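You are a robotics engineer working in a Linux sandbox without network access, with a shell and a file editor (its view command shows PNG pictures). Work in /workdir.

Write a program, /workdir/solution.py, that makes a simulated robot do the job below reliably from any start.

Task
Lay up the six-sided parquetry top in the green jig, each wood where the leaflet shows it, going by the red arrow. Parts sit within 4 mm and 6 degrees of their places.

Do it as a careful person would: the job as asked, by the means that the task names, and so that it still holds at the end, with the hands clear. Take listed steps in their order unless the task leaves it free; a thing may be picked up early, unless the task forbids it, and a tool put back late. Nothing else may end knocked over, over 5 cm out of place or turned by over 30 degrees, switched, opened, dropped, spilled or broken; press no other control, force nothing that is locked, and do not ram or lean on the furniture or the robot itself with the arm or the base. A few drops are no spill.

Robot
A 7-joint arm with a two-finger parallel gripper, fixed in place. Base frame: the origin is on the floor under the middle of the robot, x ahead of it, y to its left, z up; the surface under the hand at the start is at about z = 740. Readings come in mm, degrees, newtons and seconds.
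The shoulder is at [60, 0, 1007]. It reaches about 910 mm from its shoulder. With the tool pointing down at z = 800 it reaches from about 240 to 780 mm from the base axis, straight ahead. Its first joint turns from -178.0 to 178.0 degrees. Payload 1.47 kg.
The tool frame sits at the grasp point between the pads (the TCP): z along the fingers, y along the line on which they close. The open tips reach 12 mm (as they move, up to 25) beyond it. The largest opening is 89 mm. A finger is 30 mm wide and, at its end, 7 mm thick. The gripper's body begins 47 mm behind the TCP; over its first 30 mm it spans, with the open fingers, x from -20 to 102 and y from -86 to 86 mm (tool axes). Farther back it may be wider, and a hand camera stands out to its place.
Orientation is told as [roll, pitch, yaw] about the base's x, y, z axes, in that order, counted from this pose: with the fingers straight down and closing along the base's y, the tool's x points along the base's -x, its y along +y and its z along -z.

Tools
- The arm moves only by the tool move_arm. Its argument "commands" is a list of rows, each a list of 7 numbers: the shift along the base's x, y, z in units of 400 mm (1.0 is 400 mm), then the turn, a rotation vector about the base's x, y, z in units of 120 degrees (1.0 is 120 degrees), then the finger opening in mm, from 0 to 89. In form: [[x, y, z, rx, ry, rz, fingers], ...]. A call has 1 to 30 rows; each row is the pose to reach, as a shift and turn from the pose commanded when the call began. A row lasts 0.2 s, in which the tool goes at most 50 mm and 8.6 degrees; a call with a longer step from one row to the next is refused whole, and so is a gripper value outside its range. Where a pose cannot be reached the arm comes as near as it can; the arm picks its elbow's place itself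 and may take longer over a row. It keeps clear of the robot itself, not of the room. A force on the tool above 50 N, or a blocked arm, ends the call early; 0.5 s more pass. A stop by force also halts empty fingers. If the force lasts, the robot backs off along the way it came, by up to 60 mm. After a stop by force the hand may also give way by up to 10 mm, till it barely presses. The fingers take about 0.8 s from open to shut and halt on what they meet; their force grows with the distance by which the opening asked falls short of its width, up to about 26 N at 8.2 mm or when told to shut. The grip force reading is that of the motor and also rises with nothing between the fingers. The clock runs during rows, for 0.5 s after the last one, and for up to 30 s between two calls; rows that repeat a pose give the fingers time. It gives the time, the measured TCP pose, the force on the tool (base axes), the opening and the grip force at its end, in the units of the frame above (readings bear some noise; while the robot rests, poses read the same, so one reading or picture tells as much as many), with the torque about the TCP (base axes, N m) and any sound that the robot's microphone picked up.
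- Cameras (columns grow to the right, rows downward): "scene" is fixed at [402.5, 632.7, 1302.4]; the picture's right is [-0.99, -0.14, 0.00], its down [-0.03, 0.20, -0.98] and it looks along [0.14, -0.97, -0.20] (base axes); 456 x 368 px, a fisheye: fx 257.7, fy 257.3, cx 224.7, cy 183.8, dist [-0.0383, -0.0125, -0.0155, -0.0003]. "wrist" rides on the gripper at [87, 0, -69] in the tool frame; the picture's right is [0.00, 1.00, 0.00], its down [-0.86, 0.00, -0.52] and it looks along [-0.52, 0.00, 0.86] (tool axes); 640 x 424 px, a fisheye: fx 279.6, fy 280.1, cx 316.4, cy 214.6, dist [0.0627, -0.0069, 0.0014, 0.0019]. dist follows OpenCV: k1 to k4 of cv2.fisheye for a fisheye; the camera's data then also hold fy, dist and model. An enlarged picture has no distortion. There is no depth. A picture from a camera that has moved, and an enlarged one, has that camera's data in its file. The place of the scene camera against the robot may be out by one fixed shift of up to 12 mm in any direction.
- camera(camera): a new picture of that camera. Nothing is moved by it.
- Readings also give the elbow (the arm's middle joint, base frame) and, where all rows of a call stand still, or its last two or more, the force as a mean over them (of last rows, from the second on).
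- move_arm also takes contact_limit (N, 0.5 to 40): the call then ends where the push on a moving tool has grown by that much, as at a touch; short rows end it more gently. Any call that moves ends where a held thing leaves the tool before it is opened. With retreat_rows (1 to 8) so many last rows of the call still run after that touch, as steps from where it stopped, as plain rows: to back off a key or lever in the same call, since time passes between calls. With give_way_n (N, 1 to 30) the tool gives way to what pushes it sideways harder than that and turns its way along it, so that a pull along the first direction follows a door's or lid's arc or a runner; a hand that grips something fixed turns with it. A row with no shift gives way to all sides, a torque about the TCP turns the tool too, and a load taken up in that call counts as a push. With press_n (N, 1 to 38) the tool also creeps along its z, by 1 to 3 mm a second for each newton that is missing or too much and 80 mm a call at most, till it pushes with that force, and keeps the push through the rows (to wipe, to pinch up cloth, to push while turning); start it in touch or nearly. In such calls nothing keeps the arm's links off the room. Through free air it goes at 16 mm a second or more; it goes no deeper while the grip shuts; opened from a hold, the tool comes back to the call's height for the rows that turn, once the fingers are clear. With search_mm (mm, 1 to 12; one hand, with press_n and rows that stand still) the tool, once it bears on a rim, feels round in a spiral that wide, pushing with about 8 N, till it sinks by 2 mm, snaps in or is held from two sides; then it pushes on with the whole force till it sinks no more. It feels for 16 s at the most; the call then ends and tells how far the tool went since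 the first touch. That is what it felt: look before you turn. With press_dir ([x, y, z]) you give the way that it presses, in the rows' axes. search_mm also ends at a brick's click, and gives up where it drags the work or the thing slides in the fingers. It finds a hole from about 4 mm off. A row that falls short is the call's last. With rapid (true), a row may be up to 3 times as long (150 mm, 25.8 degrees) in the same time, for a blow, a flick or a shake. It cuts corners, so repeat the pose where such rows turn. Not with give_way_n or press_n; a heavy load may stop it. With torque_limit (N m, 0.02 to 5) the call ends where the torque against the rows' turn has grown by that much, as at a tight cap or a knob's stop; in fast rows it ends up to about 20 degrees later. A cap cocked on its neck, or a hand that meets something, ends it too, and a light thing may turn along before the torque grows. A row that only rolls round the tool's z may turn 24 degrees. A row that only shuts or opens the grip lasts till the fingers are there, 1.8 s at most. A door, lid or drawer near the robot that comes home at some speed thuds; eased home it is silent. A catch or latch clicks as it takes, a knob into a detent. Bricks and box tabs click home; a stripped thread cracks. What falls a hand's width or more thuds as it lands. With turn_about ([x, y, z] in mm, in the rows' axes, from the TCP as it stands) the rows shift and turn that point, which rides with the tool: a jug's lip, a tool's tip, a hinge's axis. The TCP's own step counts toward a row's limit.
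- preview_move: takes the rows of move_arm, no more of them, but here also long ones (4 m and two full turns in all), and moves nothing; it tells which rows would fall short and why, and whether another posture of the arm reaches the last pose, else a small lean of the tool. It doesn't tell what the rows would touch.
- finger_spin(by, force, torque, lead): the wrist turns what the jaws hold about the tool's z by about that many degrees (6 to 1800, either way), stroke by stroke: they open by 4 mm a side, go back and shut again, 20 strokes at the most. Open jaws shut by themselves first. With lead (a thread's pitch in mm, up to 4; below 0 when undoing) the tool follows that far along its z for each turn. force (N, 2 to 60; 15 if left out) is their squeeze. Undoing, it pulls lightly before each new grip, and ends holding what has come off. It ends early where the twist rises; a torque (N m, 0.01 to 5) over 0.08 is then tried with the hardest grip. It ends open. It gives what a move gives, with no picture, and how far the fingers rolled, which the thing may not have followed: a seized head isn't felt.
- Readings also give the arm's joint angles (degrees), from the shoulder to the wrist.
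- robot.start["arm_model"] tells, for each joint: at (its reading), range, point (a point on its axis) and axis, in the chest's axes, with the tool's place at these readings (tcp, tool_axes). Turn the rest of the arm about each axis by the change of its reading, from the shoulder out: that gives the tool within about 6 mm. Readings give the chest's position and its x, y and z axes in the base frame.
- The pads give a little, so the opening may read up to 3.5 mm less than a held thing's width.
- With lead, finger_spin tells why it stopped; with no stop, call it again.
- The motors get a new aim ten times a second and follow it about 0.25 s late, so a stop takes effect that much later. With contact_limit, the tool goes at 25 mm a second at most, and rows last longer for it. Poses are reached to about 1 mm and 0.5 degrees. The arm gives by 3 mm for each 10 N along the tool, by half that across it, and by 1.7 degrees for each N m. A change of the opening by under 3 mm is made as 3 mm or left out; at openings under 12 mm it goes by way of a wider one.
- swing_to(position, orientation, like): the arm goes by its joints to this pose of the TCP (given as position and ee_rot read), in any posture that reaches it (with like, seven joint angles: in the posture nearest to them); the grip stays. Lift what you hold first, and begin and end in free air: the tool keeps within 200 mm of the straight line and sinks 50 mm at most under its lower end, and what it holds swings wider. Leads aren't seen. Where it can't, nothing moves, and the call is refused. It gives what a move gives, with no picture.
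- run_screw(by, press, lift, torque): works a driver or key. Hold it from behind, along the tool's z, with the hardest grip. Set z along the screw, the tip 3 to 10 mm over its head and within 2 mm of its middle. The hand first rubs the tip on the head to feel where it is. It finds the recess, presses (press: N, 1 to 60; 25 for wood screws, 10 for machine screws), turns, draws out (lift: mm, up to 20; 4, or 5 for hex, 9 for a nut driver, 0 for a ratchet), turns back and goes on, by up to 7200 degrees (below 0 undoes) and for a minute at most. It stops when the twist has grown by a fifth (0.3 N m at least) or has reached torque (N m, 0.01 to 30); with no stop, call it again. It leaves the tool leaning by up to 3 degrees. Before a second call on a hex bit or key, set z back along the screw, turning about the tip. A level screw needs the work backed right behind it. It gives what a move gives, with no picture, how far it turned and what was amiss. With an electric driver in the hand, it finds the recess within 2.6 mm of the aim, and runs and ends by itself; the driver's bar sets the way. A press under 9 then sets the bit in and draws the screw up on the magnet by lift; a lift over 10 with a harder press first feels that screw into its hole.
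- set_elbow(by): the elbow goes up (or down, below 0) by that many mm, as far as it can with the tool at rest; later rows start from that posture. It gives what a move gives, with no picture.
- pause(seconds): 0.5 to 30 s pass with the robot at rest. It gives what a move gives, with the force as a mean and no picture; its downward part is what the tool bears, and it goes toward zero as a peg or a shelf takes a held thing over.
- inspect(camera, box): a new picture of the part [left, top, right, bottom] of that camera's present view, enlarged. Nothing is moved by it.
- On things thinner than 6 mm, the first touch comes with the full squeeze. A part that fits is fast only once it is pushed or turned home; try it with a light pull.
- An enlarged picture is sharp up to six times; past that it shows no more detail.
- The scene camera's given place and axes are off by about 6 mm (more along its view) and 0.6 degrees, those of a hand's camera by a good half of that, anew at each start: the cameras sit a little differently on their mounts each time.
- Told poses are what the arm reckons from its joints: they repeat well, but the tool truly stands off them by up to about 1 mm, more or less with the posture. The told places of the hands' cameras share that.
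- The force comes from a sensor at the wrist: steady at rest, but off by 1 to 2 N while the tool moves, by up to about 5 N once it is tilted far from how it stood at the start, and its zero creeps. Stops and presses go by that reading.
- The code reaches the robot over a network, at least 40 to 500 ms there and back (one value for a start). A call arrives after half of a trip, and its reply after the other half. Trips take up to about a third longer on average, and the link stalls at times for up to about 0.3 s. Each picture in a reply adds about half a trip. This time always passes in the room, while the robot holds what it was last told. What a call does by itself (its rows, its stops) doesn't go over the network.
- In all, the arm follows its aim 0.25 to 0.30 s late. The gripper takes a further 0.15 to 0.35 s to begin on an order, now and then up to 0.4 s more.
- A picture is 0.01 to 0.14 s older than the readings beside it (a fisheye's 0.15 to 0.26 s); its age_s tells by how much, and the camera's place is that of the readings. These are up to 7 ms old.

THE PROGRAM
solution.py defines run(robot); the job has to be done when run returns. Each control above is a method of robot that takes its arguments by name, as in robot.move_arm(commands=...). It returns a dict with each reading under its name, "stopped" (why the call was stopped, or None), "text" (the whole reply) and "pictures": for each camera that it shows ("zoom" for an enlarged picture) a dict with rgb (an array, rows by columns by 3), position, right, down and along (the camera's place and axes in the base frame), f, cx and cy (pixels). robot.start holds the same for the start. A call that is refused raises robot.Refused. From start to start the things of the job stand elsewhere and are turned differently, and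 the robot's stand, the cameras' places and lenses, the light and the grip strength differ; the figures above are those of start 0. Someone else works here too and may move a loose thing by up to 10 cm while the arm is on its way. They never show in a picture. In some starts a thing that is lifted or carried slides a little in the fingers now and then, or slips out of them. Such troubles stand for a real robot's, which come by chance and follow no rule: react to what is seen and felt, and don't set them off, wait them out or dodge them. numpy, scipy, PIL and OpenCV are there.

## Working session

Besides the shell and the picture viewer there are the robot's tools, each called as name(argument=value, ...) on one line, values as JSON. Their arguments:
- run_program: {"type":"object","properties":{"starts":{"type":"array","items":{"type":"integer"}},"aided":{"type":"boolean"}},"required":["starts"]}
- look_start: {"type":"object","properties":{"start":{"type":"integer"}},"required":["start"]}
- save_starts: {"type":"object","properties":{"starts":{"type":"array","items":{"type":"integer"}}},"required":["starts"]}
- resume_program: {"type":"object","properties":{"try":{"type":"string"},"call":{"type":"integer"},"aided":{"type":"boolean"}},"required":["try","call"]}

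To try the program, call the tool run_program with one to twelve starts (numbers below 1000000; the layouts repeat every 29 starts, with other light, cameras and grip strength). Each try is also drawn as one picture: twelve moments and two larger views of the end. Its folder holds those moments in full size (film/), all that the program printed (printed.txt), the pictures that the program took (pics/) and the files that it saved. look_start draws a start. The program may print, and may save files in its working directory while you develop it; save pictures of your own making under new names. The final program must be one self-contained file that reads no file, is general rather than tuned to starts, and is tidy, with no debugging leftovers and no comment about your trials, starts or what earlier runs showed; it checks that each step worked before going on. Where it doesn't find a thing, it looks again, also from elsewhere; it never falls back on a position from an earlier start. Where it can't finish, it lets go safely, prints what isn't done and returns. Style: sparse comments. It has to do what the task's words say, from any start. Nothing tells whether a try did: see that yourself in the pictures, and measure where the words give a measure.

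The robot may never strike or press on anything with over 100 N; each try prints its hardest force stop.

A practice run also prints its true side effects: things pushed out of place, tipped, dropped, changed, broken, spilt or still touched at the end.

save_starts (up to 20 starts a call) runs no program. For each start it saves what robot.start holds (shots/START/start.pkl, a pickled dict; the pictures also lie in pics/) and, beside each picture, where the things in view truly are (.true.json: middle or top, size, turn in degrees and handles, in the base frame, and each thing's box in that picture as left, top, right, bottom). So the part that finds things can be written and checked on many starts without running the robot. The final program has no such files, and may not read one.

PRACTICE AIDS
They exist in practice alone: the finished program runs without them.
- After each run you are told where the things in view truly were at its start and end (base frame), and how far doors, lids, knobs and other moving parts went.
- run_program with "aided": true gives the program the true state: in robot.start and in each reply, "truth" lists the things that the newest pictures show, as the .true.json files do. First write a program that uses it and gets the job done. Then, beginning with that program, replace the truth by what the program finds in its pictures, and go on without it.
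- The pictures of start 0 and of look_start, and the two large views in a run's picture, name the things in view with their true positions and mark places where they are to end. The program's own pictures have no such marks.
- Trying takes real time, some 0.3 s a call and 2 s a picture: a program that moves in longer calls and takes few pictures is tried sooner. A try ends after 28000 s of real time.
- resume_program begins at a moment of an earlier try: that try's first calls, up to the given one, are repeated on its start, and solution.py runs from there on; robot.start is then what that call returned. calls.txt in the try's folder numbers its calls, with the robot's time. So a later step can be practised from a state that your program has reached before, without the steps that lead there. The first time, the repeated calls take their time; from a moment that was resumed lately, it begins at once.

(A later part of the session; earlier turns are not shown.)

```bash
cd /workdir && cat src/20_jig.py src/30_parts.py
```

```text
# ---------------------------------------------------------------- the jig

FENCE_ANGLES = range(30, 360, 60)


def on_fence(points, grow):
    return np.any([(abs(points @ unit(angle) - (FENCE_IN + FENCE_OUT) / 2) < (FENCE_OUT - FENCE_IN) / 2 + grow)
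                   & (abs(points @ unit(angle + 90)) < FENCE_HALF + grow) for angle in FENCE_ANGLES], axis=0)


def spot_jig(view, table_z):
    """The rough pose of the empty jig, by its ring of fences and its red arrow, or None."""
    span = np.arange(-640, 640, 4.0)
    points = grid(view.eye[0] + span, view.eye[1] + span, table_z + BOARD_THICK + FENCE_HIGH)
    rgb, seen = view.colours(points), view.shows(points)
    pale = lightness(rgb) + 2 * warmth(rgb) - 2 * abs(redness(rgb))
    ridges = cv2.morphologyEx(pale, cv2.MORPH_TOPHAT, cv2.getStructuringElement(cv2.MORPH_ELLIPSE, (11, 11)))
    ridges = np.clip(ridges / 0.5, 0, 1) * seen
    best = (0.0, None, None)
    for yaw in range(0, 60, 3):
        window = apply(level((0, 0, 0), -yaw), grid(*[np.arange(-144, 145, 4.0)] * 2))
        fences, around = on_fence(window, 0), on_fence(window, 14) & ~on_fence(window, 4)
        match = cv2.filter2D(ridges, -1, fences / fences.sum() - around / around.sum())
        _, score, _, (column, row) = cv2.minMaxLoc(match)
        if score > best[0]:
            best = (score, points[row, column] - (0, 0, FENCE_HIGH), yaw)
    score, place, yaw = best
    if score < 0.4:
        return None
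    patch = grid(ARROW_X + np.arange(-12, 13, 2), np.arange(-12, 13, 2))
    poses = [level(place, yaw + 60 * k) for k in range(6)]
    red = []
    for pose in poses:
        rgb = view.colours(apply(pose, patch))
        red.append(np.mean((redness(rgb) > 0.5) & (warmth(rgb) < 1.3 * redness(rgb))))
    return poses[int(np.argmax(red))] if max(red) > 0.1 else None


FENCES = [Solid(apply(level((0, 0, 0), angle),
                      [(x, y, z) for y in (-FENCE_HALF, FENCE_HALF)
                       for x, z in ((FENCE_IN, 0), (FENCE_IN, FENCE_HIGH - FENCE_BEVEL),
                                    (FENCE_IN + FENCE_BEVEL, FENCE_HIGH), (FENCE_OUT, FENCE_HIGH), (FENCE_OUT, 0))]))
          for angle in FENCE_ANGLES]
BOARD = Solid(list(itertools.product(BOARD_X, (-BOARD_Y, BOARD_Y), (-30, -1))))


def in_sight(view, points, parts=()):
    seen = view.shows(points)
    for part in parts:
        seen &= ~part.hides(view.eye, points)
    return seen


def match_fences(view, jig, reach, parts=()):
    eye = apply(inverse(jig), view.eye)
    points, ways = (np.vstack(column) for column in zip(*(fence.edges(eye, 1) for fence in FENCES)))
    seen = in_sight(view, apply(jig, points), parts)
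    return Match(view, jig, points[seen], ways[seen], reach, warm_inside=True)


def calibrate(views, jig):
    """The camera mount's error and the jig's pose that best explain the views, and how well they do."""
    def arrange(x):
        for view in views:
            view.pose = view.told @ frame(x[:3], x[3:6])
        return jig @ level(x[6:9], x[9])

    def errors(x):
        pose = arrange(x)
        return np.concatenate([match.errors(pose) for match in matches])

    x, slack = np.zeros(10), [1, 1, 1, 0.1, 0.1, 0.1, 50, 50, 0.002, 50]
    for count in range(1, len(views) + 1):
        for reach in (14, 14, 8, 4) + (3, 2) * (count == len(views)):
            matches = [match_fences(view, arrange(x), reach) for view in views[:count]]
            x = improve(errors, np.concatenate([match.weight for match in matches]), x, slack, 1.5 * reach)
    pose = arrange(x)
    return frame(x[:3], x[3:6]), pose, min(match.agreement(pose, 1.5) for match in matches)


# ---------------------------------------------------------------- the parts

FLAT = (50, 50, 0.01, 0.01, 0.01, 50)


class Shape:
    """A bevelled prism about its middle; a grip is the normal and the distance of two parallel faces."""

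    def __init__(self, outline, across, sides, turns):
        self.outline, self.across, self.turns = np.array(outline, float), across, turns
        self.grips = [(unit(angle), across) for angle in sides] + [(np.array([0.0, 0.0, 1.0]), THICK)]
        high = THICK / 2
        self.solid = Solid(np.vstack([self.ring(0, BEVEL_HIGH - high), self.ring(0, high - BEVEL_HIGH),
                                      self.ring(-BEVEL_IN, -high), self.ring(-BEVEL_IN, high)]))
        self.sharp = Solid(np.vstack([self.ring(-BEVEL_IN / 2, side * (high - BEVEL_HIGH / 2)) for side in (-1, 1)]))
        face = grid(np.arange(-60, 60, 3), np.arange(-30, 30, 3), high).reshape(-1, 3)
        self.face = face[self.outside(face) < -3]

    @property
    def normals(self):
        ways = np.roll(self.outline, -1, 0) - self.outline
        return ways[:, ::-1] * (1, -1) / np.linalg.norm(ways, axis=1, keepdims=True)

    def ring(self, grow, z):
        after, before = self.normals, np.roll(self.normals, 1, 0)
        corners = self.outline + grow * (after + before) / (1 + (after * before).sum(1, keepdims=True))
        return np.column_stack([corners, np.full(len(corners), z)])

    def rim(self, grow):
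        ring = self.ring(grow, THICK / 2)
        return np.vstack([ring + share * (np.roll(ring, -1, 0) - ring) for share in np.linspace(0.1, 0.9, 8)])

    def side_of(self, points):
        return ((points[..., None, :2] - self.outline) * self.normals).sum(-1).argmax(-1)

    def outside(self, points):
        """How far the points lie outside the outline, seen from above."""
        offsets = points[..., None, :2] - self.outline
        ways = np.roll(self.outline, -1, 0) - self.outline
        share = np.clip((offsets * ways).sum(-1) / (ways ** 2).sum(-1), 0, 1)
        depth = (offsets * self.normals).sum(-1).max(-1)
        return np.where(depth > 0, np.linalg.norm(offsets - share[..., None] * ways, axis=-1).min(-1), depth)


LOZENGE = Shape([(38.4, 0), (0, 22.17), (-38.4, 0), (0, -22.17)], 38.4, (60, 120), (0, 180))
STRIP = Shape([(57.35, -10.75), (44.94, 10.75), (-44.94, 10.75), (-57.35, -10.75)], 21.5, (90,), (0,))


class Part:
    def __init__(self, kind, pose, merit=0.0):
        self.kind, self.pose, self.merit = kind, pose, merit
        self.shape = STRIP if kind == "strip" else LOZENGE

    def hides(self, eye, points):
        own = inverse(self.pose)
        return self.shape.solid.hides(apply(own, eye), apply(own, points))

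    def outside(self, points):
        return self.shape.outside(apply(inverse(self.pose), points))

    def overlaps(self, other):
        return np.mean(other.outside(apply(self.pose, self.shape.face)) < 0) > 0.1

    def corners(self):
        return apply(self.pose, self.shape.solid.corners)

    def at(self, pose):
        return Part(self.kind, pose, self.merit)

    def surround(self, margin):
        return apply(self.pose, np.vstack([self.shape.ring(0, 0) + margin * unit(a) for a in range(0, 360, 45)]))


def part_matcher(view, shape, others=()):
    def matcher(pose, reach):
        eye = apply(inverse(pose), view.eye)
        outline, creases = shape.solid.edges(eye, 1), shape.sharp.edges(eye, 2)
        points, ways = (np.vstack(pair) for pair in zip(outline, creases))
        on_outline = np.arange(len(points)) < len(outline[0])
        # A side's lower edge is often lost in its shadow, and its upper edge may be lit like the face.
        paired = (abs(ways[:, 2]) < 0.5) & (~on_outline | (points[:, 2] * eye[2] < 0))
        twins = np.where(paired[:, None], points * (1, 1, -1), points)
        seen = in_sight(view, apply(pose, points), others)
        match = Match(view, pose, points[seen], ways[seen], reach, on_outline[seen], twins[seen])
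        match.share_seen = seen.mean()
        return match
    return matcher


def bevel_matcher(view, shape):
    """For close-ups, in which both edges of a bevel show."""
    def matcher(pose, reach):
        eye = apply(inverse(pose), view.eye)
        outline, creases = shape.solid.edges(eye, 1), shape.solid.edges(eye, 2)
        points, ways = (np.vstack(pair) for pair in zip(outline, creases))
        across = np.column_stack([BEVEL_IN * shape.normals[shape.side_of(points)], np.full(len(points), -BEVEL_HIGH)])
        paired = (np.arange(len(points)) >= len(outline[0])) & (abs(ways[:, 2]) < 0.5) & (points[:, 2] > 0)
        twins = points + across * (paired * np.where(points[:, 2] > THICK / 2 - 0.1, 1, -1))[:, None]
        seen = view.frames(apply(pose, points))
        return Match(view, pose, points[seen], ways[seen], reach, twins=twins[seen])
    return matcher


def fit_held(view, part):
    """The part as it sits between the pads, on which it may have slid and turned."""
    pivot = view.tool @ frame((0, 0, 20))

    def fit(slide, sink, pitch, reaches):
        pose = pivot @ frame((slide, 0, sink), (0, pitch, 0)) @ inverse(pivot) @ part.pose
        pose, match = adjust(bevel_matcher(view, part.shape), pose, [5] * 6, reaches)
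        good, side = (match.weight > 0.1) & (abs(match.errors(pose)) < 0.2), part.shape.side_of(match.points)
        return Part(part.kind, pose, np.mean([good[side == k].sum() / max((side == k).sum(), 1) for k in range(4)]))

    best = clearest(fit(*guess, (4, 3, 2, 1, 0.6, 0.4)) for guess in itertools.product((0, -6, 6), (0, 5), (0, -10, 10)))
    for _ in range(4):
        moved = inverse(pivot) @ best.pose @ inverse(part.pose) @ pivot
        state, before = np.array([moved[0, 3], moved[2, 3], turn_between(np.eye(4), moved)[1]]), best.merit
        best = clearest(fit(*state + hop, (1, 0.7, 0.5, 0.4, 0.3))
                        for hop in itertools.product((0, -1.3, 1.3), (0, -1.8, 1.8), (0, -2, 2)))
        if best.merit < before + 0.04:
            break
    return best


def clearest(parts):
    return max(parts, key=lambda part: part.merit)


def fit_merit(view, shape, pose, others=(), least_seen=0.75):
    """From 0 to 1: how well the picture bears out every side of a part at this pose."""
    match = part_matcher(view, shape, others)(pose, 2.5)
    if match.share_seen < least_seen:
        return 0.0
    good = (match.weight > 0.5) & (abs(match.errors(pose)) < 0.7 + 0.7 / match.scale)
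    side = shape.side_of(match.points)
    upper, lower = match.points[:, 2] > 0.4 * THICK, match.points[:, 2] < -0.4 * THICK
    shares = [[good[(side == k) & rim].mean() for rim in (upper, lower) if ((side == k) & rim).sum() > 3]
              for k in range(len(shape.outline))]
    shares = [max(pair) for pair in shares if pair]
    return float(np.mean(shares) + min(shares)) / 2 - 0.1 * (4 - len(shares)) if shares else 0.0


def face_colour(view, part):
    return np.median(view.colours(apply(part.pose, part.shape.face)), axis=0)


def track(view, part):
    """A level part where its face now shows, close to where it was; the merit tells how clearly."""
    colour, pose = face_colour(view, part), part.pose
    rims = np.array([part.shape.rim(grow) for grow in (-2.2, -1.3, -0.3, 0.4)])
    for step in (2.0, 1.0, 0.4, 0.15):
        span = step * np.arange(-4, 5)
        turned, shifts = [pose @ level((0, 0, 0), 1.4 * turn) for turn in span], grid(span, span).reshape(-1, 3)
        points = np.array([apply(trial, rims) for trial in turned])[:, None] + shifts[:, None, None]
        unlike = np.tanh(np.linalg.norm(np.log((view.colours(points) + 12) / (colour + 12)), axis=-1) / 0.6)
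        merits = unlike.mean(-1) @ (-0.5, -0.5, 0.5, 0.5)
        turn, shift = np.unravel_index(merits.argmax(), merits.shape)
        pose = frame(shifts[shift]) @ turned[turn]
    return Part(part.kind, pose, merits.max())


def tone(view, shape, pose):
    """Warmth, redness and lightness of a part's face against what lies round it."""
    face, around = apply(pose, shape.face), apply(pose, [72 * unit(a) for a in range(0, 360, 6)])
    face, around = (np.median(view.colours(points[view.shows(points)]), axis=0) for points in (face, around))
    return np.array([measure(face) - measure(around) for measure in (warmth, redness, lightness)])


def likely_places(view, points, allowed):
    """Spots of a level grid (3 mm cells) where a patch of wood has about the size of a part."""
    rgb, seen = view.colours(points), view.shows(points)
    wood = warmth(rgb) + 0.25 * np.maximum(lightness(rgb), np.median(lightness(rgb)[seen]))
    wood[~seen] = np.median(wood[seen])
    ground = cv2.medianBlur(np.clip(100 * wood, 0, 255).astype(np.uint8), 51) / 100
    wood = np.clip((wood - ground - 0.05) / 0.2, 0, 1).astype(np.float32)
    window = grid(*[np.arange(-27, 28) * 3.0] * 2)
    found = []
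    for shape in (LOZENGE, STRIP):
        scores = []
        for yaw in range(0, 180, 10):
            outside = shape.outside(apply(level((0, 0, 0), -yaw), window))
            inner, outer = outside < 0, (outside > 7) & (outside < 17)
            scores.append(cv2.filter2D(wood, -1, inner / inner.sum() - outer / outer.sum()))
        best = cv2.GaussianBlur(np.max(scores, axis=0), (0, 0), 1.0)
        peaks = (best > 0.3) & (best >= cv2.dilate(best, np.ones((9, 9)))) & allowed & seen
        found += [(best[row, column], shape, points[row, column], 10 * np.argmax(scores, axis=0)[row, column])
                  for row, column in np.argwhere(peaks)]
    return sorted(found, key=lambda entry: -entry[0])


def find_parts(view, middle, radius, floor_z, allowed):
    """The parts that lie flat at floor_z within radius of middle."""
    span = np.arange(-radius - 80, radius + 80, 3.0)
    points = grid(middle[0] + span, middle[1] + span, floor_z + THICK / 2)
    near = np.linalg.norm(points[..., :2] - middle[:2], axis=-1) < radius
    parts = []
    for _, shape, place, yaw in likely_places(view, points, near & allowed(points)):
        if any(part.merit > 0.9 and part.outside(place) < 0 for part in parts):
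            continue
        for turn in ((0, 180) if shape is STRIP else (0, 30, -30, 60, -60, 90)):
            pose, _ = adjust(part_matcher(view, shape), level(place, yaw + turn), FLAT, (10, 7, 4, 2))
            merit = fit_merit(view, shape, pose)
            if merit > 0.5:
                parts.append(Part("strip" if shape is STRIP else wood_of(view, pose), pose, merit))
            if merit > 0.95 and shape is LOZENGE:
                break
    return distinct(parts)


def wood_of(view, pose):
    warm, red, light = tone(view, LOZENGE, pose)
    keep("tone", P=pose, t=(warm, red, light))
    if light > 3 * red - 0.4:
        return "maple"
    return "cherry" if warm + 2 * red + light > 1.2 else "walnut"


def distinct(parts):
    kept = []
    for part in sorted(parts, key=lambda part: -part.merit):
        if not any(part.overlaps(other) for other in kept):
            kept.append(part)
    return kept
```

```bash
cd /workdir && cat src/35_strays.py src/40_leaflet.py src/50_arm.py
```

```text
# ---------------------------------------------------------------- parts that have fallen

class Sighting:
    """A picture made ready to judge many poses of a part at once."""

    def __init__(self, view, colour, parts):
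        self.view = view
        smooth = cv2.GaussianBlur(view.rgb, (0, 0), 1.2)
        dx, dy = cv2.Sobel(smooth, -1, 1, 0), cv2.Sobel(smooth, -1, 0, 1)
        edges = cv2.Canny(np.int16(dx), np.int16(dy), 14, 30, L2gradient=True) > 0
        runs = 90 + np.degrees(np.arctan2(2 * (dx * dy).sum(2), (dx * dx - dy * dy).sum(2))) / 2
        self.gaps = np.array([cv2.distanceTransform(np.uint8(~edges | (abs(wrap(runs - way, 180)) > 16)), cv2.DIST_L2, 3)
                              for way in range(0, 180, 15)])
        self.wood = likeness(smooth, colour)
        self.cover = np.zeros(edges.shape, np.float32)
        for part in parts:
            top = apply(part.pose, part.shape.ring(0, THICK / 2))
            cv2.fillConvexPoly(self.cover, np.int32(view.project(top).clip(-9999, 9999)), top[:, 2].min() - 3)

    def cells(self, pixels):
        cells = (pixels + 0.5).clip(0, np.array(self.cover.shape[::-1]) - 1).astype(int)
        return cells[..., 1], cells[..., 0]

    def judge(self, solid, turns, places, within):
        """From 0 to 1 for each pose: how well its edges and its colour show."""
        view, some = self.view, slice(1, None, 3)
        arms, ways = (rows[some] @ turns.transpose(0, 2, 1) for rows in (solid.points, solid.ways))
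        points = places[:, None] + arms
        eye = np.einsum("nij,ni->nj", turns, view.eye - places)
        facing = (solid.above(eye) > 0)[:, solid.sides[some]].any(-1)
        pixels = view.project(points)
        step = view.project(points + ways) - pixels
        way = np.rint(np.degrees(np.arctan2(step[..., 1], step[..., 0])) / 15).astype(int) % 12
        cells = self.cells(pixels)
        gaps = self.gaps[(way, *cells)] * np.linalg.norm(eye, axis=1, keepdims=True) / view.focal[0]
        shown = np.where(points[..., 2] < self.cover[cells], 0.5, 1 / (1 + (gaps / within) ** 2))
        middle = view.project(places)[:, None]
        wood = self.wood[self.cells(middle + 0.7 * (pixels - middle))].mean(1)
        return (shown * facing).sum(1) / facing.sum(1) * np.minimum(0.3 + wood, 1)


def find_stray(views, kind, colour, middle, radius, parts, height_at):
    """The part of this kind that lies anyhow round middle, on a scene whose height height_at gives."""
    random = np.random.default_rng(0)
    solid = Part(kind, None).shape.sharp
    sightings = [Sighting(view, colour, parts) for view in views]
    span = np.arange(-radius - 80, radius + 80, 2.0)
    heights = np.float32(height_at(grid(middle[0] + span, middle[1] + span)))

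    def sunk(turns, places):
        core = places[:, None] + 0.85 * solid.points[::3] @ turns.transpose(0, 2, 1)
        return sample(heights, (core[..., :2] - middle[:2] - span[0]) / 2) - core[..., 2]

    def judge(turns, places, within):
        shown = np.mean([sighting.judge(solid, turns, places, within) for sighting in sightings], axis=0)
        return shown - sunk(turns, places).clip(0, 8).mean(1) / 10

    def guesses(count):
        places = middle + random.uniform(-radius, radius, (4 * count, 3)) * (1, 1, 0)
        wood = np.mean([each.wood[each.cells(each.view.project(places))] for each in sightings], axis=0)
        places = places[random.choice(len(places), count, p=(wood ** 3 + 1e-9) / (wood ** 3 + 1e-9).sum())]
        leans = random.normal(size=(count, 3)) * random.choice([0, 0, 10, 20, 30, 70], (count, 1))
        leans[::12] = (90, 0, 0) if kind == "strip" else 90 * unit(30)
        turns = (Rotation.from_euler("z", random.uniform(0, 360, (count, 1)), degrees=True)
                 * Rotation.from_rotvec(leans * random.choice([-1, 1], (count, 1)), degrees=True)).as_matrix()
        places[:, 2] += sunk(turns, places).max(1) + 1.5
        return turns, places, judge(turns, places, 4)

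    turns, places, scores = map(np.concatenate, zip(*(guesses(3000) for _ in range(12))))
    for size, within, rounds in ((1500, 4, 12), (600, 3, 25), (200, 2, 50), (50, 1.4, 100), (12, 1, 150)):
        best = np.argsort(-scores)[:size]
        turns, places = turns[best], places[best]
        scores = judge(turns, places, within)
        for _ in range(rounds):
            steps = within * random.normal(size=(size, 6)) * random.uniform(0.1, 1.2, (size, 1))
            new_turns = Rotation.from_rotvec(2.5 * steps[:, 3:], degrees=True).as_matrix() @ turns
            new_places = places + steps[:, :3]
            new_scores = judge(new_turns, new_places, within)
            better = new_scores > scores
            turns[better], places[better], scores[better] = new_turns[better], new_places[better], new_scores[better]
    pose = frame(places[scores.argmax()])
    pose[:3, :3] = turns[scores.argmax()]
    return Part(kind, pose if pose[2, 2] > 0 else pose @ frame(turn=(0, 180, 0)), scores.max())


# ---------------------------------------------------------------- the leaflet

# The leaflet's frame: origin in the middle of its foot, x into the card. PLAN maps the jig onto its plan view.
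LEAFLET = Solid([(x, y, z) for y in (-211, 211) for x, z in ((-2, 0), (164, 288), (200, 288), (200, 0))])
PLAN = frame(turn=(0, -60, 0)) @ frame((70, -126, 0)) @ np.diag([0.355, 0.355, 0.355, 1])


def plan_shades(points):
    """Roughly how light the plan view is printed at these points of the jig."""
    x, y = points[..., 0], points[..., 1]
    out = np.max([points @ unit(angle) for angle in FENCE_ANGLES], axis=0)
    board = (x > BOARD_X[0]) & (x < BOARD_X[1]) & (abs(y) < BOARD_Y)
    return np.select([out < FENCE_IN - STRIP.across, out < FENCE_IN, on_fence(points, 0), board],
                     [0.4, 0.55, 0.6, 0.15], 1.0).astype(np.float32)


def fit_leaflet(view, guess):
    points = grid(np.arange(-170, 150, 4.0), np.arange(-170, 170, 4.0)).reshape(-1, 3)
    shades = plan_shades(points)

    def pose(x):
        about = frame(PLAN[:3, 3])
        return guess @ about @ level((x[0], x[1], 0), x[2]) @ inverse(about)

    def unlikeness(x):
        return -np.corrcoef(shades, view.colours(apply(pose(x) @ PLAN, points)).mean(-1))[0, 1]

    result = minimize(unlikeness, np.zeros(3), method="Nelder-Mead",
                      options={"initial_simplex": 4 * np.eye(4, 3), "xatol": 0.05})
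    return pose(result.x), -result.fun


def spot_leaflet(view, table):
    """The pose of the leaflet, which stands behind the jig, and how alike it looks."""
    card = grid(np.arange(-170, 150, 9.0), np.arange(-720, 720, 9.0))
    pattern = plan_shades(card[abs(card[:, 0, 1]) < 170])
    best = (-1.0, None)
    for away, turn in itertools.product(range(150, 420, 6), range(-24, 25, 8)):
        pose = table @ level((away, PLAN[1, 3], 0), turn) @ frame((0, -PLAN[1, 3], 0))
        shown = view.colours(apply(pose @ PLAN, card)).mean(-1)
        match = cv2.matchTemplate(shown, pattern, cv2.TM_CCOEFF_NORMED).ravel()
        if match.max() > best[0]:
            best = (match.max(), pose @ frame((0, PLAN[1, 1] * card[match.argmax() + len(pattern) // 2, 0, 1], 0)))
    return fit_leaflet(view, best[1])


def read_plan(view, leaflet):
    """The twelve lozenges that the plan view shows, as parts in the jig's frame, or None."""
    def colours(points):
        return view.colours(apply(leaflet @ PLAN, points))

    radius = PITCH / math.sqrt(3)
    knots = [PITCH * (i * unit(0) + j * unit(60)) for i in range(-3, 3) for j in range(-3, 3)]
    triangles = [[middle for middle in (knot + k * radius * unit(30) for knot in knots)
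                  if max(middle @ unit(angle) for angle in FENCE_ANGLES) < 1.7 * PITCH] for k in (1, 2)]
    # Two triangles make one lozenge where no joint is drawn between them.
    joints = np.array([[np.ptp(colours(spread(a, b, 1.0)), axis=0).sum() if np.linalg.norm(a - b) < 1.1 * radius
                        else 1e6 for b in triangles[1]] for a in triangles[0]])
    pairs = [(triangles[0][i], triangles[1][j]) for i, j in zip(*linear_sum_assignment(joints))]
    light = [lightness(np.median(colours(spread(a, b, 1.0)), axis=0)) for a, b in pairs]
    order = np.argsort(light)[::-1]
    if min(light[order[k - 1]] - light[order[k]] for k in (4, 8)) < 0.04:
        return None
    return [Part(WOODS[rank // 4], level((a + b) / 2 + (0, 0, THICK / 2), heading(b - a)))
            for rank, (a, b) in enumerate(pairs[k] for k in order)]


def border_plan():
    middle = FENCE_IN - 0.4 - STRIP.across / 2
    return [Part("strip", level(middle * unit(angle) + (0, 0, THICK / 2), angle + 90)) for angle in FENCE_ANGLES]


# ---------------------------------------------------------------- the arm

FLIP = np.diag([-1.0, 1.0, -1.0, 1.0])
WRIST_BACK, WRIST_ASIDE = 246.8, 76.0
STRETCH = (180.0, 644.0)


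def hand(place, yaw, tilt=0.0):
    """A tool pose whose camera looks along yaw; a tilt turns the camera's view downward."""
    return level(place, yaw) @ frame(turn=(0, tilt, 0)) @ FLIP


def yaw_and_lean(pose):
    upright = (pose @ FLIP)[:3, :3]
    _, _, z, w = Rotation.from_matrix(upright).as_quat()
    yaw = wrap(2 * math.degrees(math.atan2(z, w)))
    return yaw, Rotation.from_matrix(level((0, 0, 0), -yaw)[:3, :3] @ upright).as_rotvec(degrees=True)


class Arm:
    """Moves the tool to absolute poses and keeps the latest readings."""

    def __init__(self, robot):
        self.robot = robot
        self.mount = np.eye(4)
        start = robot.start
        self.shoulder = (np.array(start["chest position"])
                         + np.array(start["arm_model"]["point"][1]) @ np.array(start["chest axes"]))
        self.opening, self.last_hold = min(start["gripper_width"], 89.0), None
        self.note(start)
        self.aim = self.pose
        self.told_camera = inverse(self.pose) @ camera_pose(start["pictures"]["wrist"])
        self.first_view = self.view(start["pictures"]["wrist"])

    def view(self, picture):
        return View(picture, self.pose, self.width, self.told_camera, self.mount)

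    def note(self, reply):
        self.reply = reply
        self.pose = frame(reply["position"])
        self.pose[:3, :3] = Rotation.from_euler("xyz", reply["ee_rot"], degrees=True).as_matrix()
        self.pose = self.pose @ FLIP
        self.width = reply["gripper_width"]
        self.force, self.torque = np.array(reply["wrist_force"]), np.array(reply["torque"])
        if self.holds:
            self.last_hold = self.pose

    @property
    def holds(self):
        return self.opening == 0 and self.width > 10

    def bearing(self, pose):
        return heading(pose[:3, 3] - self.shoulder)

    def radius(self, pose):
        return float(np.linalg.norm(pose[:2, 3] - self.shoulder[:2]))

    def wrist(self, pose):
        """About where the last joint stands at this pose."""
        return wrap(180 + self.bearing(pose) - yaw_and_lean(pose)[0])

    def reaches(self, pose):
        x, y, z = apply(inverse(pose), self.shoulder)
        stretch = math.hypot(math.hypot(x, y) - WRIST_ASIDE, z + WRIST_BACK)
        return STRETCH[0] < stretch < STRETCH[1] and abs(self.wrist(pose)) < 160

    def line(self, start, goal, step):
        """Poses from start to goal, turning the way round that the last joint allows."""
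        (yaw, lean), (_, goal_lean) = yaw_and_lean(start), yaw_and_lean(goal)
        turn = wrap(self.bearing(goal) - self.bearing(start)) + self.wrist(start) - self.wrist(goal)
        shift = goal[:3, 3] - start[:3, 3]
        swing = math.hypot(turn, np.linalg.norm(goal_lean - lean))
        count = max(1, math.ceil(max(np.linalg.norm(shift) / step, swing / 7.2)))
        return [level(start[:3, 3] + s * shift, yaw + s * turn) @ frame(turn=lean + s * (goal_lean - lean)) @ FLIP
                for s in np.arange(1, count + 1) / count]

    def rows(self, poses):
        return [[float(v) for v in (*(pose[:3, 3] - self.aim[:3, 3]) / 400,
                                    *turn_between(self.aim, pose) / 120, self.opening)] for pose in poses]

    def follow(self, poses, **options):
        """Runs through the poses; True if nothing stopped the arm."""
        for first in range(0, len(poses), 30):
            part = poses[first:first + 30]
            self.note(self.robot.move_arm(commands=self.rows(part), **options))
            if self.reply["stopped"]:
                self.aim = self.reached_on([self.aim] + part)
                return False
            if self.off(part[-1]) > 5 and self.free:
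                self.aim = self.pose
                return False
            # Rows count from the commanded pose, which is never told: the readings in free air track it.
            self.aim = between(part[-1], self.pose, 0.5 * self.free)
        return True

    @property
    def free(self):
        return np.linalg.norm(self.force) < 2.5

    def reached_on(self, poses):
        nearest = min((between(start, end, share) for start, end in zip(poses, poses[1:])
                       for share in np.linspace(0, 1, 21)), key=self.off)
        return nearest if self.off(nearest) < 3 else self.pose

    def off(self, pose):
        return apart(self.pose, pose)

    def move(self, *goals, step=40.0, opening=None, rest=0, **options):
        if opening is not None:
            self.opening = opening
        poses = [self.aim]
        for goal in goals:
            poses += self.line(poses[-1], goal, step)
        return self.follow(poses[1:] + poses[-1:] * rest, **options)

    def rise(self, by):
        goal = raised(self.aim, by)
        return self.move(goal, step=25) or self.move(goal, step=25)

    def grip(self, opening):
        self.opening = opening
        self.follow([self.aim] * 2)

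    def swing(self, goal):
        """Goes there by the joints, into the posture with the elbow up."""
        turn = Rotation.from_matrix((goal @ FLIP)[:3, :3]).as_euler("xyz", degrees=True)
        self.note(self.robot.swing_to(position=goal[:3, 3].tolist(), orientation=turn.tolist(),
                                      like=[self.bearing(goal), -15, 0, 115, 0, 80, self.wrist(goal)]))
        self.aim = goal if self.off(goal) < 3 else self.pose

    def eye_at(self, eye, yaw, tilt):
        pose = hand((0, 0, 0), yaw, tilt)
        pose[:3, 3] = eye - (pose @ self.told_camera @ self.mount)[:3, 3]
        return pose

    def look(self, points=None):
        """A wrist picture: the whole view, or an enlargement that holds these points."""
        if points is None:
            picture = self.robot.camera(camera="wrist")["pictures"]["wrist"]
        else:
            sight = self.first_view
            pixels = sight.project(apply(sight.pose @ inverse(self.pose @ self.told_camera @ self.mount), points))
            size = np.array(sight.rgb.shape[1::-1])
            low = np.clip(pixels.min(0), sight.centre - 205, size - 60).clip(0)
            high = np.clip(pixels.max(0), low + 50, np.minimum(size, sight.centre + 205))
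            picture = self.robot.inspect(camera="wrist", box=[int(v) for v in (*low, *high)])["pictures"]["zoom"]
        return self.view(picture)
```

```bash
cd /workdir && cat src/60_bench.py
```

```text
# ---------------------------------------------------------------- the bench

def hand_spheres(width):
    """The fingers, the hand, its camera and the wrist as spheres (x, y, z, radius) in the tool's frame."""
    tip, half = tip_reach(width), width / 2
    finger = [(x, out, back, 0) for x in np.linspace(-15, 15, 13)
              for out, back in ((0, 0), (3.7, 0), (7.5, 0), (0, 7), (7.5, 7), (0, 14), (7.5, 14), (0, 21), (14, 21))]
    finger += [(0, 10, 44, 20), (0, 25, 65, 22)]
    return np.array([(x, side * (half + out), tip - back, size) for side in (-1, 1) for x, out, back, size in finger]
                    + [(0, y, -100, 44) for y in (-42, 0, 42)]
                    + [(88, y, -75, 29) for y in (-20, 20)] + [(65, 0, -115, 29)]
                    + [(0, 0, z, 55) for z in (-160, -200, -250, -290)])


class Bench:
    """What is known of the jig, the leaflet and the loose parts, and the looks that tell it."""

    def __init__(self, arm):
        self.arm = arm
        self.jig = self.leaflet = None
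        self.loose, self.slots, self.laid = [], [], {}
        self.table_spots, self.colours = [], {}
        self.unfound, self.balked = Counter(), set()

    @property
    def table(self):
        return raised(self.jig, -BOARD_THICK)

    def on_board(self, points, grow):
        local = apply(inverse(self.jig), points)
        x, y = local[..., 0], local[..., 1]
        return (x > BOARD_X[0] - grow) & (x < BOARD_X[1] + grow) & (abs(y) < BOARD_Y + grow)

    def on_table(self, points):
        """Which points lie among places where something has been seen to stand."""
        corners = np.vstack([apply(self.jig, BOARD.corners), *self.table_spots])
        sides = ConvexHull(corners[:, :2]).equations
        return (points[..., :2] @ sides[:, :2].T + sides[:, 2]).max(-1) < 5

    def lies_flat(self, part):
        return slant(part.pose) < 3 and part.pose[2, 3] < self.table[2, 3] + THICK / 2 + 3

    def strays(self):
        return [part for part in self.loose if not self.lies_flat(part)]

    def seat(self, slot, part):
        """The slot's pose, turned the way round that is nearer to the part's."""
        return min((self.jig @ slot.pose @ level((0, 0, 0), turn) for turn in part.shape.turns),
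                   key=lambda pose: apart(pose, part.pose))

    def height_at(self, points):
        floor = self.jig[2, 3]
        heights = np.select([on_fence(apply(inverse(self.jig), points), 0), self.on_board(points, 0)],
                            [floor + FENCE_HIGH, floor], floor - BOARD_THICK)
        for part in self.others():
            if slant(part.pose) < 3:
                heights = np.maximum(heights, (part.outside(points) < 0) * (part.pose[2, 3] + THICK / 2))
        return heights

    def others(self, part=None):
        return [other for other in (*self.loose, *self.laid.values()) if other is not part]

    def gaps(self, points, parts):
        """How far the points keep from the jig, the leaflet and these parts."""
        bodies = [(solid, self.jig) for solid in (BOARD, *FENCES)] + [(LEAFLET, self.leaflet)]
        bodies += [(part.shape.sharp, part.pose) for part in parts]
        return np.min([solid.above(apply(inverse(pose), points)).max(-1) for solid, pose in bodies], axis=0)

    def room(self, pose, width, parts):
        """How far the hand keeps from the table, the jig, the leaflet and these parts."""
        spheres = hand_spheres(width)
        centres = apply(pose, spheres[:, :3])
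        near = [part for part in parts if distance(part.pose, pose) < 200]
        return float((np.minimum(self.gaps(centres, near), centres[:, 2] - self.table[2, 3]) - spheres[:, 3]).min())

    def clearance(self, pose, width):
        """How far the hand keeps from the leaflet and from the robot's own column."""
        spheres = hand_spheres(width)
        centres = apply(pose, spheres[:, :3])
        gaps = np.linalg.norm(centres[:, :2] - self.arm.shoulder[:2], axis=1) - 85
        if self.leaflet is not None:
            gaps = np.minimum(gaps, LEAFLET.above(apply(inverse(self.leaflet), centres)).max(1))
        return float((gaps - spheres[:, 3]).min())

    def route(self, goal):
        arm, start = self.arm, self.arm.aim

        def inward(pose, radius):
            moved = pose.copy()
            moved[:2, 3] = (arm.shoulder + radius * unit(arm.bearing(pose)))[:2]
            moved[2, 3] = max(start[2, 3], goal[2, 3])
            return moved

        def room(stops):
            poses = [pose for a, b in zip([start] + stops, stops) for pose in arm.line(a, b, 20)]
            return min(min(self.clearance(pose, arm.opening), arm.radius(pose) - inner) for pose in poses)

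        inner = min(300, arm.radius(start), arm.radius(goal)) - 35
        wanted = min(30, self.clearance(start, arm.opening), self.clearance(goal, arm.opening)) - 2
        straight = arm.line(start, goal, 20)
        middle = inward(straight[len(straight) // 2], 420)
        routes = [[goal], [middle, goal], [inward(start, 450), goal], [inward(goal, 450), goal],
                  [inward(start, 450), middle, inward(goal, 450), goal]]
        return next((stops for stops in routes if room(stops) >= wanted), None) or max(routes, key=room)

    def travel(self, goal, **options):
        """Goes there through free air; True on arrival."""
        return self.arm.move(*self.route(goal), **options) and self.arm.off(goal) < 5

    def find_jig(self):
        arm = self.arm
        seen = spot_jig(arm.first_view, TABLE_Z)
        for bearing in ([] if seen is None else [arm.bearing(seen)]) + [20, 55, -15, -50, 90, -85]:
            arm.swing(arm.eye_at(arm.shoulder + 520 * unit(bearing) + (0, 0, 120), bearing + 180, 18))
            self.jig = spot_jig(arm.look(), TABLE_Z)
            if self.jig is not None:
                return
        raise Trouble("the jig was not found")

    def measure_jig(self):
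        """Feels the board's height, then finds the jig and the camera's mount from a round of views."""
        arm = self.arm
        facing = arm.bearing(self.jig) + 180
        on_board = hand(self.jig[:3, 3] + (0, 0, tip_reach(22)), facing)
        arm.move(raised(on_board, 30), opening=22)
        if arm.move(raised(on_board, -20), step=3, contact_limit=2):
            raise Trouble("the jig's board was not felt")
        self.jig[2, 3] = arm.pose[2, 3] - tip_reach(22)
        arm.move(raised(on_board, 70))
        views = []
        for turn, tilt, height, back in ((0, 31, 280, 20), (0, 0, 170, 70), (-60, 0, 170, 70), (-120, 0, 170, 70),
                                         (-60, 31, 200, 20), (60, 31, 200, 20), (120, 0, 170, 70), (60, 0, 170, 70)):
            eye = self.jig[:3, 3] - back * unit(facing + turn) + (0, 0, height)
            arm.move(arm.eye_at(eye, facing + turn, tilt), opening=89, rest=1)
            views.append(arm.look(apply(self.jig, [135 * unit(a) for a in range(0, 360, 30)])))
        arm.mount, self.jig, agreement = calibrate(views, self.jig)
        dbg("calibrated", arm.mount[:3, 3], self.jig[:3, 3], yaw_of(self.jig), agreement); keep("cal", M=arm.mount, J=self.jig)
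        return agreement > 0.8

    def read_leaflet(self):
        arm = self.arm
        for x, y in ((70, -80), (90, 60), (40, -200), (60, 200)):
            eye = apply(self.jig, (x, y, 270))
            arm.move(arm.eye_at(eye, heading(eye - arm.shoulder) + 180, 50), rest=1)
            leaflet, fit = spot_leaflet(arm.look(), self.table)
            if fit < 0.6:
                continue
            view = arm.look(apply(leaflet @ PLAN, [260 * unit(a) for a in range(0, 360, 45)]))
            leaflet, fit = fit_leaflet(view, leaflet)
            plan = read_plan(view, leaflet) if fit > 0.75 else None
            dbg("leaflet", (inverse(self.jig) @ leaflet)[:3, 3], yaw_of(inverse(self.jig) @ leaflet), fit, plan and "".join(q.kind[0] + str(round(yaw_of(q.pose) / 30) % 6) for q in plan)); keep("leaf", L=leaflet)
            if plan:
                self.leaflet, self.slots = leaflet, border_plan() + plan
                return
        raise Trouble("the leaflet could not be read")

    def update(self, view, middle, radius):
        """Brings the list of loose parts up to date round middle."""
        def open_table(points):
            card = inverse(self.leaflet)
            local = apply(inverse(self.jig), points)
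            return (~self.on_board(points, -5) & ~LEAFLET.hides(apply(card, view.eye), apply(card, points))
                    & (abs(local[..., 0] - 120) < 360) & (abs(local[..., 1]) < 640))

        def in_view(part):
            return (self.lies_flat(part) and np.linalg.norm(part.pose[:2, 3] - middle[:2]) < radius - 15
                    and open_table(part.pose[:3, 3]) and in_sight(view, part.surround(4), strays).mean() > 0.9)

        def refit(part):
            others = [other for other in self.others(part) if distance(other.pose, part.pose) < 150]
            pose, _ = adjust(part_matcher(view, part.shape, others), part.pose, FLAT, (5, 3, 2))
            return Part(part.kind, pose, fit_merit(view, part.shape, pose, others, 0.5))

        strays = self.strays()
        expected = [part for part in self.loose if in_view(part)]
        found = find_parts(view, middle, radius, self.table[2, 3], open_table) + [refit(part) for part in expected]
        found = distinct([part for part in found if part.merit > 0.75 and not any(map(part.overlaps, strays))])
        self.loose = found + [part for part in self.loose
                              if part not in expected and not any(part.overlaps(new) for new in found)]
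        self.table_spots += [part.pose[:3, 3] for part in found]
        self.colours.update({part.kind: face_colour(view, part) for part in reversed(found)})

    def survey(self, round_number):
        arm = self.arm
        side = -1 if round_number % 2 else 1
        for y in np.linspace(-460, 460, 5 + round_number) * side:
            eye = apply(self.jig, (60, y, 330 - 30 * round_number))
            out = eye - arm.shoulder
            eye[:2] -= out[:2] * max(0.0, 1 - 590 / np.linalg.norm(out[:2]))
            yaw = (yaw_of(self.jig) + heading(out)) / 2 + 90 * side
            self.travel(arm.eye_at(eye, yaw, 14), opening=89, rest=1)
            view = arm.look()
            self.update(view, view.eye, 420)
        dbg("survey", {k: sum(p.kind == k for p in self.loose) for k in ("strip",) + WOODS}, [round(arm.radius(p.pose)) for p in self.loose if p.kind == "walnut"])

    def open_slots(self):
        return [slot for slot in self.slots if slot not in self.laid]

    def missing(self):
        wanted, there = (Counter(part.kind for part in parts) for parts in (self.open_slots(), self.loose))
        return wanted - there - self.unfound

    def unwind(self):
        """Brings the arm back into its easy posture, high over the near edge of the table."""
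        arm = self.arm
        bearing = arm.bearing(arm.pose)
        place = arm.shoulder * (1, 1, 0) + 380 * unit(bearing) + (0, 0, self.table[2, 3] + 230)
        arm.rise(40)
        self.travel(hand(place, yaw_and_lean(arm.pose)[0]))
        arm.swing(hand(place, bearing + 180))

    def look_round(self, place):
        arm = self.arm
        out = (place - arm.shoulder) * (1, 1, 0)
        eye = arm.shoulder * (1, 1, 0) + np.clip(np.linalg.norm(out) + 30, 390, 720) * unit(heading(out))
        self.travel(arm.eye_at(eye + (0, 0, self.table[2, 3] + 270), heading(out) + 180, 20), opening=89, rest=1)
        self.update(arm.look(), place, 220)
        for look, where in ((self.seek_strays, place), (self.survey, 0), (self.seek_strays, self.jig[:3, 3]),
                            (self.survey, 1)):
            if self.missing():
                look(where)
        self.unfound += self.missing()

    def seek_strays(self, place):
        """Looks from three sides for missing parts that lie anyhow round place."""
        arm = self.arm
        middle = np.array([*place[:2], self.jig[2, 3] + THICK])
        bearing, radius = arm.bearing(frame(middle)), arm.radius(frame(middle))
        above = middle + (np.clip(radius, 450, 690) - radius) * unit(bearing) + (0, 0, 240)
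        views = []
        for turn in (60, -60, 180):
            eye = above + 75 * unit(bearing + turn)
            tilt = 15 + np.clip((middle - eye) @ unit(bearing) / 5, -15, 20)
            self.travel(arm.eye_at(eye, bearing + 180, tilt), opening=89, rest=1)
            views.append(arm.look([middle + 160 * unit(a) for a in range(0, 360, 30)]))
            keep("sview")
        for kind in list(self.missing().elements()):
            near = [part for part in self.others() if distance(part.pose, frame(middle)) < 220]
            keep("stray", kind=kind, colour=self.colours[kind], middle=middle, loose=[(p.kind, p.pose) for p in self.loose], laid=[(p.kind, p.pose) for p in self.laid.values()], slots=[(s.kind, s.pose, s in self.laid) for s in self.slots])
            part = find_stray(views, kind, self.colours[kind], middle, 110, near, self.height_at)
            dbg("STRAY", kind, part.merit, part.pose[:3, 3], "yaw", yaw_of(part.pose), "tilt", slant(part.pose), "true", near_truth(part))
            if part.merit > 0.55:
                self.admit(part)

    def admit(self, part):
        def flat_on(floor):
            return part.at(level((*part.pose[:2, 3], floor[2, 3] + THICK / 2), yaw_of(part.pose)))

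        for slot in set(self.open_slots()) - self.balked:
            if (slot.kind == part.kind and apart(self.seat(slot, part), part.pose) < 24
                    and part.pose[2, 3] < self.jig[2, 3] + THICK / 2 + 5):
                self.laid[slot] = flat_on(self.jig)
                return
        for flat in map(flat_on, (self.table, self.jig)):
            if slant(part.pose) < 4 and abs(part.pose[2, 3] - flat.pose[2, 3]) < 2.5:
                part = flat
        self.loose.append(part)

    def sight_jig(self, view, parts=()):
        """The jig's pose as it appears from the arm's present posture."""
        parts = [*parts, *(part for part in self.others() if distance(part.pose, self.jig) < 200)]
        jig, match = adjust(lambda pose, reach: match_fences(view, pose, reach, parts),
                            self.jig, (3, 3, 0.001, 0.001, 0.001, 0.5), (3, 2, 1.2, 0.8))
        dbg("sight", len(match.points), match.agreement(jig, 0.5))
        return jig if match.agreement(jig, 0.5) > 0.6 and apart(jig, self.jig) < 4 else self.jig

    def check_jig(self):
        """Looks where the laid parts now lie, and whether a missing one lies in its slot."""
        arm = self.arm
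        yaw = yaw_and_lean(arm.pose)[0]
        self.travel(arm.eye_at(self.jig[:3, 3] + (0, 0, 230) - 30 * unit(yaw), yaw, 15), opening=89, rest=1)
        view = arm.look(apply(self.jig, [135 * unit(a) for a in range(0, 360, 30)]))
        view.pose = self.jig @ inverse(self.sight_jig(view)) @ view.pose
        keep("top", laid=[(self.slots.index(s), p.kind, p.pose) for s, p in self.laid.items()], pose=view.pose)
        board = np.median(view.colours(apply(self.jig, [121 * unit(a) for a in range(0, 360, 60)])), axis=0)
        for slot in self.slots:
            part = self.laid.get(slot) or slot.at(self.jig @ slot.pose)
            sought = slot in self.laid or (slot.kind in self.missing() + self.unfound and slot not in self.balked)
            if sought and in_sight(view, apply(part.pose, part.shape.rim(0)), self.strays()).mean() > 0.85:
                part = track(view, part)
                colour = face_colour(view, part)
                self.laid.pop(slot, None)
                if part.merit > 0.35 and likeness(colour, self.colours[part.kind]) > likeness(colour, board):
                    self.laid[slot] = part
        dbg("LAID", *[f"{p.kind[0]}{d[0]:.1f},{d[1]:.1f},{d[5]:.1f}:{p.merit:.1f}:{likeness(face_colour(view, p), self.colours[p.kind]):.1f}" for s, p in self.laid.items() for d in [six(inverse(self.seat(s, p)) @ p.pose)]])
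```

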